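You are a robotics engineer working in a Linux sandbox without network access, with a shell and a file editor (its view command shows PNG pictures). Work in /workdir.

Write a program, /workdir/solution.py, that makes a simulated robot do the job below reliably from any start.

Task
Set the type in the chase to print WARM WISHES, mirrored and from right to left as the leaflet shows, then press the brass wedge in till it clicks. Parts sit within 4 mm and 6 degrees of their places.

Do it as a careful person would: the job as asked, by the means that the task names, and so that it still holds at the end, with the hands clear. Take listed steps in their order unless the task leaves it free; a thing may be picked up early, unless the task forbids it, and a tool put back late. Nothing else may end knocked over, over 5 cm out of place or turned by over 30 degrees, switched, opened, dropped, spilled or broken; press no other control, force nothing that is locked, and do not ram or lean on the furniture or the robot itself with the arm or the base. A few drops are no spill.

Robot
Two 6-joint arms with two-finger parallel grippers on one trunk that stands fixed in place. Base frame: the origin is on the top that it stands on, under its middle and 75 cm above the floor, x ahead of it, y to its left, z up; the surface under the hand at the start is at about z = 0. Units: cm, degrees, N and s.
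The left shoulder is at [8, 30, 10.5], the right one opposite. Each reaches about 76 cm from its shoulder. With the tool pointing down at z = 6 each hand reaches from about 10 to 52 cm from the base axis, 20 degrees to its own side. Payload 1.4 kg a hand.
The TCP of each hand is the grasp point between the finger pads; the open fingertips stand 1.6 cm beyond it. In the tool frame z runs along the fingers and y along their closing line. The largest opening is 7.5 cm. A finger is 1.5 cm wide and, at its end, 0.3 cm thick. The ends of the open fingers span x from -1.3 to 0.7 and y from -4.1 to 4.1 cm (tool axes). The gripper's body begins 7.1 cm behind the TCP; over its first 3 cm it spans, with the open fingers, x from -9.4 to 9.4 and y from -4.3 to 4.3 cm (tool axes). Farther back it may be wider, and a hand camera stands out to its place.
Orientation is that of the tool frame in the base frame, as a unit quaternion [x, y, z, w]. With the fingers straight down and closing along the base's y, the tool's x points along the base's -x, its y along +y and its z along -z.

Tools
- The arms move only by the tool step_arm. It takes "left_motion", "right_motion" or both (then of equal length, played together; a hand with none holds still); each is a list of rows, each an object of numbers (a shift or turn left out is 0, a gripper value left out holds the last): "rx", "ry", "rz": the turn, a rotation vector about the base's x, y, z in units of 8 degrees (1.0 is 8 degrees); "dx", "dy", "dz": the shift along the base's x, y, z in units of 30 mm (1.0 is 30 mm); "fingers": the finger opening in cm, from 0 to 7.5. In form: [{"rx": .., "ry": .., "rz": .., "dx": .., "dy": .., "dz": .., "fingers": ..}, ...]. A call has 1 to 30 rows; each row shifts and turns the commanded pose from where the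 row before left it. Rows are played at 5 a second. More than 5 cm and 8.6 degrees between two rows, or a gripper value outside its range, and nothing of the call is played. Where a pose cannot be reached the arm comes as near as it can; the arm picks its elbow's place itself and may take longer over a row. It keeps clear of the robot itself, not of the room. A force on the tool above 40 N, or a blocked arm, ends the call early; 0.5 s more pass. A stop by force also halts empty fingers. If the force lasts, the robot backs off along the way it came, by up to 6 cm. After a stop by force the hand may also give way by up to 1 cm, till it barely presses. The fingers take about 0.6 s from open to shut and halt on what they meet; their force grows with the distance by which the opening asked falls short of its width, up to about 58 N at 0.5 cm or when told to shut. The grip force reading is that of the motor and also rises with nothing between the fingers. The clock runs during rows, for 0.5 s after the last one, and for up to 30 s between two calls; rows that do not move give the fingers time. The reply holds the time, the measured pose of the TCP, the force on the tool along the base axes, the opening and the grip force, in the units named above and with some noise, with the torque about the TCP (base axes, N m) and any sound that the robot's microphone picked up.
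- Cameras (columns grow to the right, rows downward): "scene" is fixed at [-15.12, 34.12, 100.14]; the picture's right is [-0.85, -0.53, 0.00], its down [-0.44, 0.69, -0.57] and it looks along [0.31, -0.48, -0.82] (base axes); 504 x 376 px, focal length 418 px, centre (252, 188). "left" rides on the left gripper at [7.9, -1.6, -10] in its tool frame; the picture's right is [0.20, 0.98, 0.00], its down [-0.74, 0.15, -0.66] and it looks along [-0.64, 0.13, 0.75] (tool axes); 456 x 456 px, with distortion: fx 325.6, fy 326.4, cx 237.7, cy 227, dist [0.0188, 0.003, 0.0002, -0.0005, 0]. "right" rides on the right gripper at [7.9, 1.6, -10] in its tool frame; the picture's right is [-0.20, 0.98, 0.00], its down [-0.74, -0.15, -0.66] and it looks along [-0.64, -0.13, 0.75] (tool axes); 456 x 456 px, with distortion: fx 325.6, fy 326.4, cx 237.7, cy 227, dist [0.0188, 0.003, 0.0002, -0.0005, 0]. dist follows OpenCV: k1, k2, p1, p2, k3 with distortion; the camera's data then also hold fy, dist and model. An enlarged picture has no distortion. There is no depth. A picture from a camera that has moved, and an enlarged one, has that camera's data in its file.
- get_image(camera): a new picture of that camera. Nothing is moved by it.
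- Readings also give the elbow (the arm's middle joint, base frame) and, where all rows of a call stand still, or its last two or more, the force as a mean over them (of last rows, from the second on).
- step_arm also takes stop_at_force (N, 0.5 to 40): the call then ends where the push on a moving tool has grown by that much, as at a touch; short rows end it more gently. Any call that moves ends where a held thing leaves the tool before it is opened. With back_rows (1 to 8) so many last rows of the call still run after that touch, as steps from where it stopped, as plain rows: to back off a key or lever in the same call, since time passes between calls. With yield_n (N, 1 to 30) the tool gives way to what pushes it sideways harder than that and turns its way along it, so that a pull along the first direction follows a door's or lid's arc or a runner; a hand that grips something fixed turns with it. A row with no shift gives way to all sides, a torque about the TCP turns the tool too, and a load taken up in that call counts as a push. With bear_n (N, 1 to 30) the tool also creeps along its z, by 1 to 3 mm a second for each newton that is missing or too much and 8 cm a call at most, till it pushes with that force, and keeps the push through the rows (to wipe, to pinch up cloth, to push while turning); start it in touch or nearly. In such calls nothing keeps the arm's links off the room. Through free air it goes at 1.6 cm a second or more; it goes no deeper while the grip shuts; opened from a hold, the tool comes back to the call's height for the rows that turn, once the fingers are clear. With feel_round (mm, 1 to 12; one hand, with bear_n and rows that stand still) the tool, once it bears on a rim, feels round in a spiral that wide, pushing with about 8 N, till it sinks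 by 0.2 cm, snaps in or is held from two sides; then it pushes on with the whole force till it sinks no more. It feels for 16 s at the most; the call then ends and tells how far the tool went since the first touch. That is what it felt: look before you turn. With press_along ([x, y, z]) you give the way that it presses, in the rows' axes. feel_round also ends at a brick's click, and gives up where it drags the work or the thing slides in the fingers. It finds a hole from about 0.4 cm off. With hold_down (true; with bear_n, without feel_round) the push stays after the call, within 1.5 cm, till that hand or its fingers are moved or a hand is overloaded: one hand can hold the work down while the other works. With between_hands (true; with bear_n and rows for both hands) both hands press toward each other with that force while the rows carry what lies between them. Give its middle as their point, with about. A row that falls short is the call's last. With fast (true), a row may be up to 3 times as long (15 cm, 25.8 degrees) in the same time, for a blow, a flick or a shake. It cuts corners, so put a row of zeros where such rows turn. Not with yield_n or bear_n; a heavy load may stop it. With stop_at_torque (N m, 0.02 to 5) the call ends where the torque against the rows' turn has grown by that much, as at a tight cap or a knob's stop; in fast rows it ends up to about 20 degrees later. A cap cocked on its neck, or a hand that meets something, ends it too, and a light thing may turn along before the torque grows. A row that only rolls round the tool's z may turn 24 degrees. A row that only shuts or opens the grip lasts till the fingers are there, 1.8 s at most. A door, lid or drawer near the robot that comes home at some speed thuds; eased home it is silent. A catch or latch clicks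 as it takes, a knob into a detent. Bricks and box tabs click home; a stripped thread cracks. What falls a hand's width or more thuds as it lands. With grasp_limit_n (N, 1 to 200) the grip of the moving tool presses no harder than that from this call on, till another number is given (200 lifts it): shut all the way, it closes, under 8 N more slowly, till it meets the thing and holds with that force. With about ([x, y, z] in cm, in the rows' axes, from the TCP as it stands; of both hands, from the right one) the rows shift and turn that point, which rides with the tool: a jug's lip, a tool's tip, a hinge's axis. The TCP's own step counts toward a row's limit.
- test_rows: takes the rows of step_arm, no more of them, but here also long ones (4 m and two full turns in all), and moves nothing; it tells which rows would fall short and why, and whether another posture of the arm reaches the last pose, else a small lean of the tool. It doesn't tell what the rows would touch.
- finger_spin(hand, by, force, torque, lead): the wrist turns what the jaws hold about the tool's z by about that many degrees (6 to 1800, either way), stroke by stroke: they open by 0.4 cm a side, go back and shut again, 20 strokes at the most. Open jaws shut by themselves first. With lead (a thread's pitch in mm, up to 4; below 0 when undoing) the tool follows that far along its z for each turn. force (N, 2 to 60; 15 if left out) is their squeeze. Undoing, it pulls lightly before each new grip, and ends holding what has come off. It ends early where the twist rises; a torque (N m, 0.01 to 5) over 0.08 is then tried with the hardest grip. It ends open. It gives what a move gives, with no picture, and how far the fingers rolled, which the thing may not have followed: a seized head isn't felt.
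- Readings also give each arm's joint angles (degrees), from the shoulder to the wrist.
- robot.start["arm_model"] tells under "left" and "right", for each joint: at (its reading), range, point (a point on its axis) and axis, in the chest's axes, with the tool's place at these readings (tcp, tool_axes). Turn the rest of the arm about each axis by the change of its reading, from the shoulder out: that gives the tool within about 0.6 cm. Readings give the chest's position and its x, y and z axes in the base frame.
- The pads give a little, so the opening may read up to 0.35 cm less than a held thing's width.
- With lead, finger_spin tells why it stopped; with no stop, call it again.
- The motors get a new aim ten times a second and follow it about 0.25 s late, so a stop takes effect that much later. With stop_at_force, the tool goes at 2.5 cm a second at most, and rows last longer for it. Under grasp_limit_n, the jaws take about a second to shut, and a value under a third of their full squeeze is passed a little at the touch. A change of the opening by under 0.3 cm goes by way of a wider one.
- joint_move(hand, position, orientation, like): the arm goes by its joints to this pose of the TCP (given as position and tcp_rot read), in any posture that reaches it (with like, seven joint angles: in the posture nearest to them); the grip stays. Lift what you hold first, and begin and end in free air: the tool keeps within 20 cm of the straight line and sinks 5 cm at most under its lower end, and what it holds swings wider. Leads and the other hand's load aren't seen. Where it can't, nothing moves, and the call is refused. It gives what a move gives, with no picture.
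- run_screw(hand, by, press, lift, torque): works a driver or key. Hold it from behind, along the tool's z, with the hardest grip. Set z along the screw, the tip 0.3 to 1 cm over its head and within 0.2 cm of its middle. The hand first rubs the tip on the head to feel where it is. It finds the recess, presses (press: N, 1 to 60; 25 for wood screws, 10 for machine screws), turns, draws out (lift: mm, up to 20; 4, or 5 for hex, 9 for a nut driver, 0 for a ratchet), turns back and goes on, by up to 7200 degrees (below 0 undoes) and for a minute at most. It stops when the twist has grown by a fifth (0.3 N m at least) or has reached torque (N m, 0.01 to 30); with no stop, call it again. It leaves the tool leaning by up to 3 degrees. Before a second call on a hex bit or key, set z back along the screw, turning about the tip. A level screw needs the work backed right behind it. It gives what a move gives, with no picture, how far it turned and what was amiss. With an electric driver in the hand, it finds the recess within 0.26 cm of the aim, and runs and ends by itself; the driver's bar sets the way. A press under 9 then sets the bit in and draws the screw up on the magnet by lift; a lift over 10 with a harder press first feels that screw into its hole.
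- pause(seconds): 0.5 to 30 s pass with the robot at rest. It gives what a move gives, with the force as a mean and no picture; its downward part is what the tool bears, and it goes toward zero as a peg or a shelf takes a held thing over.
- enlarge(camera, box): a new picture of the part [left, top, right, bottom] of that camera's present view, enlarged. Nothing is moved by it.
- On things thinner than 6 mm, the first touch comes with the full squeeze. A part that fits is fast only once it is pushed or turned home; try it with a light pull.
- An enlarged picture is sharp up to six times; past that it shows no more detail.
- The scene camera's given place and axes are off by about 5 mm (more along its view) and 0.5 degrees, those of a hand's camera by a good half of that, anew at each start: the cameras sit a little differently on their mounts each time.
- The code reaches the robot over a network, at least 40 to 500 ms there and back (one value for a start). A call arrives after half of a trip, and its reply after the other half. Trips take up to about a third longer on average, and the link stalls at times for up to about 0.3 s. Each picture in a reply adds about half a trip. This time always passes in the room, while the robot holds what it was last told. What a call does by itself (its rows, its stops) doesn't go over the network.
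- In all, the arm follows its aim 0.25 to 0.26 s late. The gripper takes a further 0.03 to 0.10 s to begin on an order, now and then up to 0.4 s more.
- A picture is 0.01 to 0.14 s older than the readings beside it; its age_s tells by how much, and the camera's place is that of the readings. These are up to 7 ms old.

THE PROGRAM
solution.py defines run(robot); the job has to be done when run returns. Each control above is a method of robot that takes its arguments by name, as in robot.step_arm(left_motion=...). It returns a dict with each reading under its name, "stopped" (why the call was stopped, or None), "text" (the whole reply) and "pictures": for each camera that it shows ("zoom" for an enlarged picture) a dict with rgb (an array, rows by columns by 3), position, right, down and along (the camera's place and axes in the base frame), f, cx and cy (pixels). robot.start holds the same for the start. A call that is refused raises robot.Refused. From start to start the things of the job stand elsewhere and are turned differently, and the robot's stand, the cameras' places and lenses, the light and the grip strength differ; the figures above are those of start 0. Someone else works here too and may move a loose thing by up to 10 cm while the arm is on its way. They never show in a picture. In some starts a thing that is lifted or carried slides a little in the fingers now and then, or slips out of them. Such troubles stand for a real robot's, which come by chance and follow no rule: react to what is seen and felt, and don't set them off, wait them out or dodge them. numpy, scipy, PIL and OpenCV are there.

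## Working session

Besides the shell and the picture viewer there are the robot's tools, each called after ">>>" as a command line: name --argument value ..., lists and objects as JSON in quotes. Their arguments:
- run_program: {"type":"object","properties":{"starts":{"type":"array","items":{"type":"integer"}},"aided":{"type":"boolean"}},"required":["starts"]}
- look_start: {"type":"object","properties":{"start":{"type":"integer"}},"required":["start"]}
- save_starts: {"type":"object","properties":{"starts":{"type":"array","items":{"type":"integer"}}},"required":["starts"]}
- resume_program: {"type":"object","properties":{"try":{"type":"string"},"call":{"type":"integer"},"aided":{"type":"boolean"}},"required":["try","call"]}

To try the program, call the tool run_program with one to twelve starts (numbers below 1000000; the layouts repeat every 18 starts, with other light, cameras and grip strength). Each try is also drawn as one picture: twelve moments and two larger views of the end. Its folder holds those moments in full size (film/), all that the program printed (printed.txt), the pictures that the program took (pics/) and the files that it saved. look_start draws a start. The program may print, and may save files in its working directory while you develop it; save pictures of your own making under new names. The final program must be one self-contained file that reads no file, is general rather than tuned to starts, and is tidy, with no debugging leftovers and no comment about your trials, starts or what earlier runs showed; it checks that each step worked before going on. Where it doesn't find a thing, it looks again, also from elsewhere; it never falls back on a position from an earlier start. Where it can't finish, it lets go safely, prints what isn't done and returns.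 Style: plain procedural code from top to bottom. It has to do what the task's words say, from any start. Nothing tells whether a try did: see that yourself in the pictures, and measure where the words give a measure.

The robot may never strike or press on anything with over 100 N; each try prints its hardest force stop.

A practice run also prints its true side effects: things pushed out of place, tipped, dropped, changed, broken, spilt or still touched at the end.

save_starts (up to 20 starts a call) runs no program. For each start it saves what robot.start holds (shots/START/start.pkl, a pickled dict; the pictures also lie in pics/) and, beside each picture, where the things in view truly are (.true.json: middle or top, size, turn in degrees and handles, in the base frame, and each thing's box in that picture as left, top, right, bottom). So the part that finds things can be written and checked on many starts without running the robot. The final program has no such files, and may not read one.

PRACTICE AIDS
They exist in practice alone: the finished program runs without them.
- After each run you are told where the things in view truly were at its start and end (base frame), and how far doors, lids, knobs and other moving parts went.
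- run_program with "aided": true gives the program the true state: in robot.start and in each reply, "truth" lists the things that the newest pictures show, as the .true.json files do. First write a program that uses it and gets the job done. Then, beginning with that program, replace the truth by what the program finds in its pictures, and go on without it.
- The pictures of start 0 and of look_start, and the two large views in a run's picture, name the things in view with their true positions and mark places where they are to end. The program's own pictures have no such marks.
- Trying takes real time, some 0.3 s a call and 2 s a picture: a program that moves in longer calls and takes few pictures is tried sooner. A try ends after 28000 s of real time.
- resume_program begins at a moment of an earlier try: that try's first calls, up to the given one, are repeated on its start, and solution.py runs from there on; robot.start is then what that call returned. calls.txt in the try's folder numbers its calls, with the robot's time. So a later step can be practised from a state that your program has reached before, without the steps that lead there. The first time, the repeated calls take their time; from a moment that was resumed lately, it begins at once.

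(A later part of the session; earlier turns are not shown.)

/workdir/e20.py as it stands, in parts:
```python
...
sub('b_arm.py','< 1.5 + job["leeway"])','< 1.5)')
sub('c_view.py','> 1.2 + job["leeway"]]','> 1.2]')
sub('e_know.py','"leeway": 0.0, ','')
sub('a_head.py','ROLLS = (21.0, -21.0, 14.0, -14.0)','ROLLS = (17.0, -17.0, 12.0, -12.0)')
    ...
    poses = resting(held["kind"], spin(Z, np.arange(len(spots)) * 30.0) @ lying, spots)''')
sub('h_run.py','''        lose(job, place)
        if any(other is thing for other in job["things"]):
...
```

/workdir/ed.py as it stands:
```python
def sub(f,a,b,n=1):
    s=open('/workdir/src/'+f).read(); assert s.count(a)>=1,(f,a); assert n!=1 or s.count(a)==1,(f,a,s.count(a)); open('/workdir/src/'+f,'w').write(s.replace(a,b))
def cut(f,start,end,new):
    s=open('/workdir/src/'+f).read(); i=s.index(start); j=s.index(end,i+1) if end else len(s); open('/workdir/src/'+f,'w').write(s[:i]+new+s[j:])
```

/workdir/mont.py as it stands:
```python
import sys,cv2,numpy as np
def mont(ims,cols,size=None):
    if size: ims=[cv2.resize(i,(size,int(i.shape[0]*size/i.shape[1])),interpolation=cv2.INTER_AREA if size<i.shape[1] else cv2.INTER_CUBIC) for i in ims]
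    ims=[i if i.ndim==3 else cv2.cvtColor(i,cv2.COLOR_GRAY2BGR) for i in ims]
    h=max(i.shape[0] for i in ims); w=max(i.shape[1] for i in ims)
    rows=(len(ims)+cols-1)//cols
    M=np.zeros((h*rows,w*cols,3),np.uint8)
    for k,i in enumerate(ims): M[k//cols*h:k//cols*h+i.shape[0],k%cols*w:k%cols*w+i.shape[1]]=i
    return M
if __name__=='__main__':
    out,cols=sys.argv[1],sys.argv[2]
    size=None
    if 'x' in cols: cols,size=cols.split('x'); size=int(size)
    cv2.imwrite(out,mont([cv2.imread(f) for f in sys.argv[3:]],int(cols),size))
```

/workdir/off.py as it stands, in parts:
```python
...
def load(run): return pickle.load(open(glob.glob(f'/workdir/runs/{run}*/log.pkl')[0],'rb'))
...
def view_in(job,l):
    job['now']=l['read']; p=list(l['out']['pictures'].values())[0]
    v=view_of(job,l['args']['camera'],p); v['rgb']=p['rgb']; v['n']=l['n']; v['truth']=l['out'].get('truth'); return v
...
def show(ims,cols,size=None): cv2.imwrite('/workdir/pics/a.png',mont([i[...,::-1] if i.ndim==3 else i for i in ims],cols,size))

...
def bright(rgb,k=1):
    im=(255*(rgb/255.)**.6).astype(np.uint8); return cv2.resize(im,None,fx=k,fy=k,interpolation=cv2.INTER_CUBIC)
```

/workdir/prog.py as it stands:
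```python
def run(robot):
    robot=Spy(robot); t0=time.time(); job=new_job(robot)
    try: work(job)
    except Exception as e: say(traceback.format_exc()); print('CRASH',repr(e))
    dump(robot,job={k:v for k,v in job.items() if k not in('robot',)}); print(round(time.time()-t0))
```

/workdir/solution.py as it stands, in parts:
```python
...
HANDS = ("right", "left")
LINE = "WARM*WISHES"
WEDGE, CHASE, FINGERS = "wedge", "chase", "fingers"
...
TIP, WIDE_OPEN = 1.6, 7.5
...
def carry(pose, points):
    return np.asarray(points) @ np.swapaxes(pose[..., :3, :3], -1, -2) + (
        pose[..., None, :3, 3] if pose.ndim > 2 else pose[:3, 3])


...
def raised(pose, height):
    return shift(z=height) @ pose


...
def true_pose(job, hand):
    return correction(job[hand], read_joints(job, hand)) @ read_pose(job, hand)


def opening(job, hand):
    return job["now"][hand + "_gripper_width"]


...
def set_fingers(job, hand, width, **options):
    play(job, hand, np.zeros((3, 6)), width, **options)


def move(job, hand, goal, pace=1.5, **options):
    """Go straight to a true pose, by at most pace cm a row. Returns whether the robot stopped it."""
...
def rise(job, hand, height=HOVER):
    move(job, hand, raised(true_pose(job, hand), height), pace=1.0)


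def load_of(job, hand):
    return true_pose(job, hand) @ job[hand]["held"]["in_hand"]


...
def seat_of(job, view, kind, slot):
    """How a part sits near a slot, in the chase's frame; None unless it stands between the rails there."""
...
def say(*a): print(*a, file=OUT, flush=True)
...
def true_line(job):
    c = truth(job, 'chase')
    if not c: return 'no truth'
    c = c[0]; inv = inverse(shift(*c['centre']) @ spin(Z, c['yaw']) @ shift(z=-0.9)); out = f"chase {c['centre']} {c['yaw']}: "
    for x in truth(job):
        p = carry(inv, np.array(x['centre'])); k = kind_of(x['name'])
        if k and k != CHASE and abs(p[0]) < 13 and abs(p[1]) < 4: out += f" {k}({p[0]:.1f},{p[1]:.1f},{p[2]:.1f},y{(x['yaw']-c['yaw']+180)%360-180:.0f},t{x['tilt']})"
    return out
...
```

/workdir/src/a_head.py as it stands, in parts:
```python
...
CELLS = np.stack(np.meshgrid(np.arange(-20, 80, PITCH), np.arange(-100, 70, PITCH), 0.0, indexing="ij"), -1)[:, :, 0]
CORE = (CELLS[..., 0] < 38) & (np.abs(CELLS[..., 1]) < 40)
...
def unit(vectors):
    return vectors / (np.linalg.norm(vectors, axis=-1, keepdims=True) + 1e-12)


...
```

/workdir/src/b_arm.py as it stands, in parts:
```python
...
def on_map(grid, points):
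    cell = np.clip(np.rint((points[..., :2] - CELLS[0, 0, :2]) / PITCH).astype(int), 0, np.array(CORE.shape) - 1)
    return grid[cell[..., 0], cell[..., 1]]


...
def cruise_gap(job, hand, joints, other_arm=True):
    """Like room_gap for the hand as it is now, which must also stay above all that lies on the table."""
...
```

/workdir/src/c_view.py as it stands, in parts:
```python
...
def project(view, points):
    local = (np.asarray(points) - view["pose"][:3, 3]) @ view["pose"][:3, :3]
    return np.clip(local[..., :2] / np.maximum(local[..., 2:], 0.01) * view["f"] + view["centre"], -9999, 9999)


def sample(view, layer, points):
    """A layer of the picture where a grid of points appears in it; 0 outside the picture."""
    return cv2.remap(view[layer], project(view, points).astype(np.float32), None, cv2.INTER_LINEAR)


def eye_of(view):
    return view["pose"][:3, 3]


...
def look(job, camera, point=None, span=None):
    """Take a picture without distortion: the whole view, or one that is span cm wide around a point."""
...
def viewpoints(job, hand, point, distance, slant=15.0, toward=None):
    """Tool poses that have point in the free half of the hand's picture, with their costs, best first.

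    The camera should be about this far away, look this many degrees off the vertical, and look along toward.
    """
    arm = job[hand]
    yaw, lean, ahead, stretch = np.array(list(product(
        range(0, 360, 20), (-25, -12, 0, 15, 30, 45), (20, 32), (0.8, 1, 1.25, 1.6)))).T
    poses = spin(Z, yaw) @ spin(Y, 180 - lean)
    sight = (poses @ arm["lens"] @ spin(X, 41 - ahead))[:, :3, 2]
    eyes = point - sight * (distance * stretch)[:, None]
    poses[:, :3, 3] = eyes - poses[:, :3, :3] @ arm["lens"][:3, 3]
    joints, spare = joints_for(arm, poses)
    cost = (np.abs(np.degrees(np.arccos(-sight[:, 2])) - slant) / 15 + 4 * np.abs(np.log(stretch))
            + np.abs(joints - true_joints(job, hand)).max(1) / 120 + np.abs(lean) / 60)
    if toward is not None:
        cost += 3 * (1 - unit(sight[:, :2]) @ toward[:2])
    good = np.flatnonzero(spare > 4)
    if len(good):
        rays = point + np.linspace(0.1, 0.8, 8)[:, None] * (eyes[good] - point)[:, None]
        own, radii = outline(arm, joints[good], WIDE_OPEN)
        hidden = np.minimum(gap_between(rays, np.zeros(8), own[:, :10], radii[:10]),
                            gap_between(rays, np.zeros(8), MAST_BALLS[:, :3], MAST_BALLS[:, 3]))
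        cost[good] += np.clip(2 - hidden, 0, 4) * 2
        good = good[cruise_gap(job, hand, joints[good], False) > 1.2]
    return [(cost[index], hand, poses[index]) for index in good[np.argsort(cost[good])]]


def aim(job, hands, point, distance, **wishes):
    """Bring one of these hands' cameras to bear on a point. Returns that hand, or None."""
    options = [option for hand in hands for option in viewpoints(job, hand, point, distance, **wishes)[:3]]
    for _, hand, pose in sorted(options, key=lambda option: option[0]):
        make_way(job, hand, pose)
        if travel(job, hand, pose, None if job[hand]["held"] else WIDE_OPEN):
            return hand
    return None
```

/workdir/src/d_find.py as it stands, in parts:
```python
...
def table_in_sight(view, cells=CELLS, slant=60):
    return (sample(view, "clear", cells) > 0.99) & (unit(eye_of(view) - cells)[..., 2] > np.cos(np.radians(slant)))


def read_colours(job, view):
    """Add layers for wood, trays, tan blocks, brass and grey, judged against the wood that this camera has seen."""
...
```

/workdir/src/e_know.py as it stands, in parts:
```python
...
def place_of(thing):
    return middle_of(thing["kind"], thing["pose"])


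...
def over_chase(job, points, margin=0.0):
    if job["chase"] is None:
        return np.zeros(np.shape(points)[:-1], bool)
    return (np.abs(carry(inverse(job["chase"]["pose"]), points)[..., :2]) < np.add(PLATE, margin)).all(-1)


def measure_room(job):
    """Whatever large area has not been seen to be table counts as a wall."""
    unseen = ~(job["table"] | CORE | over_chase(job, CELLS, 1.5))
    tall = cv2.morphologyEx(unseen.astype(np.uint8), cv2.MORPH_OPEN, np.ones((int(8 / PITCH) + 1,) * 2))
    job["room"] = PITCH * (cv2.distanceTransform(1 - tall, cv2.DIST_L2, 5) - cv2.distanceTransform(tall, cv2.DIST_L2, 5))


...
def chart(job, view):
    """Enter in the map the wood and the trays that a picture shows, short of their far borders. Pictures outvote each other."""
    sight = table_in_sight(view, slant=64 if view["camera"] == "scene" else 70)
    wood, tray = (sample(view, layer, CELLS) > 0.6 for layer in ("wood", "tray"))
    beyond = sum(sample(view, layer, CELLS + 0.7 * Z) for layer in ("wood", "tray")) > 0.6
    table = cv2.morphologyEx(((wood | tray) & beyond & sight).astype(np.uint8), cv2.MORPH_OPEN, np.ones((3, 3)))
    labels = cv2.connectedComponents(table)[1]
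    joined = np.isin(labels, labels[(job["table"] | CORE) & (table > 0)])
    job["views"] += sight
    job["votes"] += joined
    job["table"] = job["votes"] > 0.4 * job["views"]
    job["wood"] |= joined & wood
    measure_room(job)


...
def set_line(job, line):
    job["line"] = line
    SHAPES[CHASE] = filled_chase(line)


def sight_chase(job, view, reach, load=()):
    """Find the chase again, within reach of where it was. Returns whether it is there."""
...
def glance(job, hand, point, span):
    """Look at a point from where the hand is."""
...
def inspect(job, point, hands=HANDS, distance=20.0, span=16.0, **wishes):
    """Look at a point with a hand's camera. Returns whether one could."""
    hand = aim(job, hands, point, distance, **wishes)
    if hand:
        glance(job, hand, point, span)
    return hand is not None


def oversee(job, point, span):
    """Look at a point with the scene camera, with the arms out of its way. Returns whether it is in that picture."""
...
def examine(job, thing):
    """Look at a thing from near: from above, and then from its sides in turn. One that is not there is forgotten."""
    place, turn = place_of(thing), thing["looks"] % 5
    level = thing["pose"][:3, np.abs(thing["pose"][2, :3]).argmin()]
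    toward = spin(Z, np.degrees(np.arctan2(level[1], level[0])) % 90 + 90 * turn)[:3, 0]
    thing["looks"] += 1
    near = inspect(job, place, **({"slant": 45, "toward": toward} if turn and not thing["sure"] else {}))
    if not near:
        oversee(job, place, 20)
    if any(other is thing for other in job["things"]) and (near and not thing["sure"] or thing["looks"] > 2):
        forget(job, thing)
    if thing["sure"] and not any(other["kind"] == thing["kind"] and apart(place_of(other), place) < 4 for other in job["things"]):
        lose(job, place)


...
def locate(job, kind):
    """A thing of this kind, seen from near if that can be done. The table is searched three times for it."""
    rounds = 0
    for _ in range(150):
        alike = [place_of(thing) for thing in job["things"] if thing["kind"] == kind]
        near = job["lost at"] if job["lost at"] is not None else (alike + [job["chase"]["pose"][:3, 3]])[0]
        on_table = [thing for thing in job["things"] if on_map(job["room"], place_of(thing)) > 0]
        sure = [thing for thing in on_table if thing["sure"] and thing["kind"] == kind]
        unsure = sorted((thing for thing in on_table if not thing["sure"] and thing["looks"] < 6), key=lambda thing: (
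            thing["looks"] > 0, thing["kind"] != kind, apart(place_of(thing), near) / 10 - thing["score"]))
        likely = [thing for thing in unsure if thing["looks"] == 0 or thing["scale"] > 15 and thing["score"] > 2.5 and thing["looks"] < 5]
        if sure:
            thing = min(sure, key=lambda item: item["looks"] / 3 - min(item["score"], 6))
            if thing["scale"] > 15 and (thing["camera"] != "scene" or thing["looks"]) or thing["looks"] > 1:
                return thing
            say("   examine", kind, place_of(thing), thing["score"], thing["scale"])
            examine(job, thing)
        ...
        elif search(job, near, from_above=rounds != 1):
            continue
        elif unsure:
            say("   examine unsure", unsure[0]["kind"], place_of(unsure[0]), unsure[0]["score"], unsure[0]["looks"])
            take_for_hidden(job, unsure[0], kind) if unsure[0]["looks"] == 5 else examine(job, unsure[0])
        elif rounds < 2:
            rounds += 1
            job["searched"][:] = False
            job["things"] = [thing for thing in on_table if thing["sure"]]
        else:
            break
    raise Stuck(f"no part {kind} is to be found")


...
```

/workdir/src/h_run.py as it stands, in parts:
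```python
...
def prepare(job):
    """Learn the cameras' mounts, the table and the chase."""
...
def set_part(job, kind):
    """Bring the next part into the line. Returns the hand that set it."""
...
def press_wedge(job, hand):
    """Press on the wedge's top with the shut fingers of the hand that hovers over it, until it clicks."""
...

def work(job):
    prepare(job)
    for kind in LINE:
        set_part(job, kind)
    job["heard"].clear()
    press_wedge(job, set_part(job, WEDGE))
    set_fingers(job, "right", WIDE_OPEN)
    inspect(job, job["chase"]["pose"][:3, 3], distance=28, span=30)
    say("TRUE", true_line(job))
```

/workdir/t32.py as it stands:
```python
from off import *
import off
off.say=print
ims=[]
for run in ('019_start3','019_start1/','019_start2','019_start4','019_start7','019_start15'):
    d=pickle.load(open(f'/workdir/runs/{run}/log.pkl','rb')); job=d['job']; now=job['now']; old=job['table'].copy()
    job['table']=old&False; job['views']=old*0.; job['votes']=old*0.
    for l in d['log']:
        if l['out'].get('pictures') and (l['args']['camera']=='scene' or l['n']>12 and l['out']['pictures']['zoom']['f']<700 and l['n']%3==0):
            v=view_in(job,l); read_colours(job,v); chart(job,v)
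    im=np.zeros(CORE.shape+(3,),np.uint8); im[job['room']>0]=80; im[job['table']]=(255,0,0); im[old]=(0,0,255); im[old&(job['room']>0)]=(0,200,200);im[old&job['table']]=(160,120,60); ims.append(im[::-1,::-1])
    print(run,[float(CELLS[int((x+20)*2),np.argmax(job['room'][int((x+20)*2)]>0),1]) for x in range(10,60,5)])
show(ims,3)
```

View /workdir/pics/a.png

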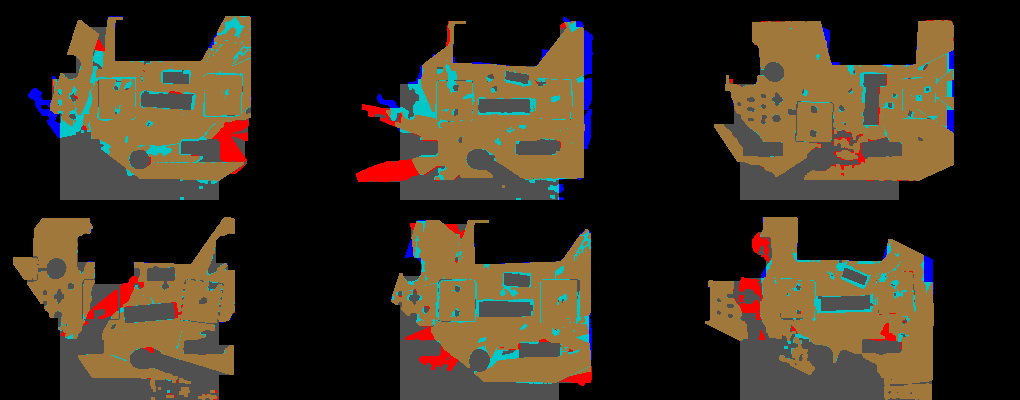

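```bash
cd /workdir && python - <<'E'
from off import *
d=pickle.load(open('runs/019_start1/log.pkl','rb')); job=d['job']; ims=[]
P=np.array([30,-54,0.]); c=[]
for l in d['log']:
    if l['out'].get('pictures'):
        v=view_in(job,l); q=project(v,P)
        if (q>30).all() and (q<np.array(v['clear'].shape[::-1])-30).all() and sample(v,'clear',P[None,None])[0,0]>.5 and unit(eye_of(v)-P)[2]>.4: c.append(v)
print(len(c))
for v in [c[2],c[len(c)//3],c[-3]]:
    read_colours(job,v); im=bright(v['rgb']); m=im.copy(); m[v['wood']>0]=(0,200,0); m[v['tray']>0]=(0,0,200); m[v['clear']==0]=0
    for i in (im,m):
        for y in (-52,-56): cv2.polylines(i,[project(v,np.array([[x,y,0] for x in range(15,60,2)])).astype(np.int32)],False,(255,255,0) if y==-52 else (255,0,0),1)
    ims+=[im,m]
show([cv2.resize(i,(340,340)) for i in ims[0::2]+ims[1::2]],3)
E
```

```text
16
```

View /workdir/pics/a.png

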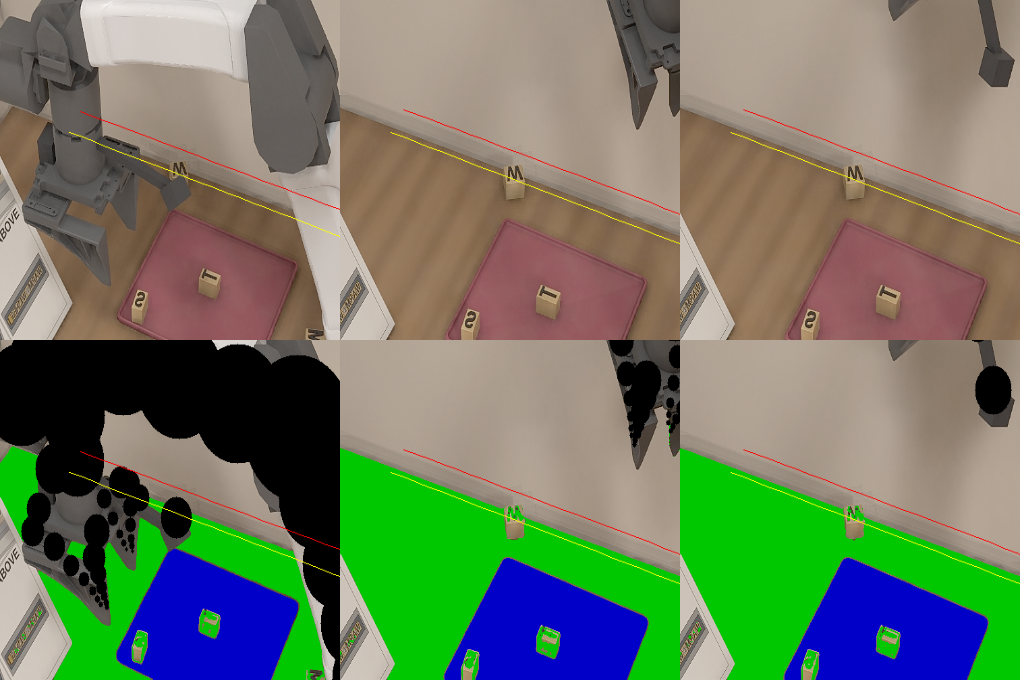

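```bash
cd /workdir && python - <<'E'
from ed import *
sub('e_know.py','''    job["views"] += sight
    job["votes"] += joined
''','''    weight = eye_of(view)[2] ** 2 / np.linalg.norm(CELLS - eye_of(view), axis=-1) ** 4
    job["views"] += weight * sight
    job["votes"] += weight * joined
''')
sub('e_know.py','Pictures outvote each other.','Near and steep sights count most.')
sub('e_know.py','''    sight = table_in_sight(view, slant=64 if view["camera"] == "scene" else 70)
''','''    slant, doubt = (64, 1.6) if view["camera"] == "scene" else (70, 0.4)
    sight = table_in_sight(view, slant=slant) & table_in_sight(view, CELLS + doubt * Z, 80)
''')
sub('e_know.py','CELLS + 0.7 * Z) for layer','CELLS + doubt * Z) for layer')
sub('e_know.py','''    labels = cv2.connectedComponents(table)[1]
    joined = np.isin(labels, labels[(job["table"] | CORE) & (table > 0)])''','''    labels = cv2.connectedComponents(table)[1]
    joined = np.isin(labels, labels[(job["room"] > 0) & (table > 0)])''')
sub('e_know.py','''if on_map(job["room"], place_of(thing)) > 0]''','''if on_map(job["room"], place_of(thing)) > -3 * thing["sure"]]''')
sub('e_know.py','''    if not near:
        oversee(job, place, 20)
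''','''    if not near:
        oversee(job, place, 20)
    elif thing["sure"] and on_map(job["room"], place) < 12:
        view = look(job, near)
        read_colours(job, view)
        chart(job, view)
''')
sub('e_know.py','''Returns whether one could."""
    hand = aim(job, hands, point, distance, **wishes)
    if hand:
        glance(job, hand, point, span)
    return hand is not None''','''Returns that hand, or None."""
    hand = aim(job, hands, point, distance, **wishes)
    if hand:
        glance(job, hand, point, span)
    return hand''')
sub('c_view.py','''        cost[good] += np.clip(2 - hidden, 0, 4) * 2
        good = good[cruise_gap(job, hand, joints[good], False) > 1.2]''','''        gaps = cruise_gap(job, hand, joints[good], False)
        cost[good] += np.clip(2 - hidden, 0, 4) * 2 + np.clip(3.5 - gaps, 0, 4) / 4
        good = good[gaps > 1.2]''')
E
sed -i "s/    job\['table'\]=old&False;/    job['table']=old\&False; measure_room(job);/" t32.py; python t32.py
```

```text
019_start3 [-54.5, -54.5, -55.0, -55.0, -55.0, -55.0, -55.0, -54.5, -54.5, -54.5]
019_start1/ [-55.0, -55.5, -55.5, -55.5, -54.5, -55.0, -55.5, -55.5, -55.5, -51.0]
019_start2 [-67.0, -64.5, -64.0, -67.0, -67.0, -64.0, -64.0, -67.0, -65.0, -67.0]
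019_start4 [-39.5, -39.5, -44.5, -46.5, -46.5, -46.5, -46.5, -43.0, -37.0, -37.0]
019_start7 [-55.0, -54.5, -54.0, -56.0, -56.0, -54.5, -54.5, -54.5, -54.5, -54.5]
019_start15 [-56.0, -56.0, -56.5, -56.5, -56.0, -56.0, -52.0, -52.0, -52.0, -45.0]
```

View /workdir/pics/a.png

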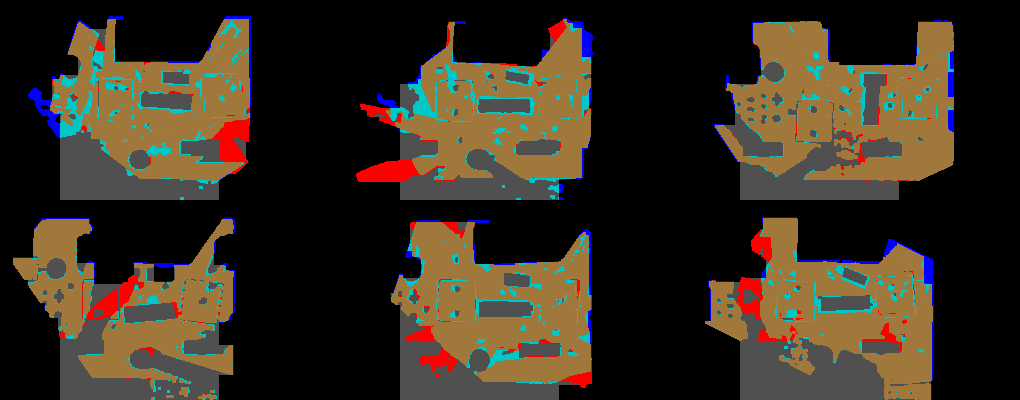

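```bash
cd /workdir && python - <<'E'
from ed import *
sub('e_know.py','''if on_map(job["room"], place_of(thing)) > -3 * thing["sure"]]''','''if thing["sure"] or on_map(job["room"], place_of(thing)) > 0]''')
sub('e_know.py','''if thing["sure"] and thing["kind"] == kind]
        unsure''','''if thing["sure"] and thing["kind"] == kind and thing["looks"] < 7]
        unsure''')
sub('e_know.py','''job["things"] = [thing for thing in on_table if thing["sure"]]''','''job["things"] = [{**thing, "looks": 0} for thing in on_table if thing["sure"]]''')
sub('e_know.py','''CORE | over_chase(job, CELLS, 1.5))
''','''CORE | over_chase(job, CELLS, 1.5))
''')
cut('h_run.py','def work(job):',None,'''def parts_astray(job):
    """Look along the finished line. Returns the kinds of the parts that are not seen in their slots."""
    line, astray = job["line"], []
    for group in (line[8:], line[4:8], line[:4]):
        point = carry(job["chase"]["pose"], np.mean([slot[:3, 3] for _, slot in group], axis=0))
        hand = aim(job, HANDS, point, 22)
        view = hand and look(job, hand, point, 24)
        found = view and sight_chase(job, view, 2)
        for part in group:
            set_line(job, [other for other in line if other is not part])
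            if not found or seat_of(job, view, *part) is None:
                astray.append(part[0])
        set_line(job, line)
    return astray


def let_go(job):
    """Lower whatever is held until it rests, let go of it and lift the hands."""
    for hand in HANDS:
        if job[hand]["held"]:
            height = load_of(job, hand)[2, 3]
            job[hand]["held"] = None
            move(job, hand, raised(true_pose(job, hand), -height), pace=0.5, stop_at_force=10)
            set_fingers(job, hand, min(opening(job, hand) + 1.5, WIDE_OPEN))
        rise(job, hand, max(0.0, 10 - true_pose(job, hand)[2, 3]))


def work(robot, job):
    try:
        prepare(job)
        for kind in LINE:
            set_part(job, kind)
        job["heard"].clear()
        press_wedge(job, set_part(job, WEDGE))
        astray = parts_astray(job)
        print("Not seen in place: " + " ".join(astray) if astray else "The line is set and the wedge has clicked home.")
    except (Stuck, robot.Refused) as trouble:
        let_go(job)
        print(f"Stopped: {trouble}. Not done:", *[*LINE, WEDGE][len(job["line"]):])
    say("TRUE", true_line(job))
''')
E
sed -i 's/try: work(job)/try: work(robot,job)/' prog.py; sh mk.sh; python -m pyflakes solution.py 2>/dev/null | head
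```

```text
(no output)
```

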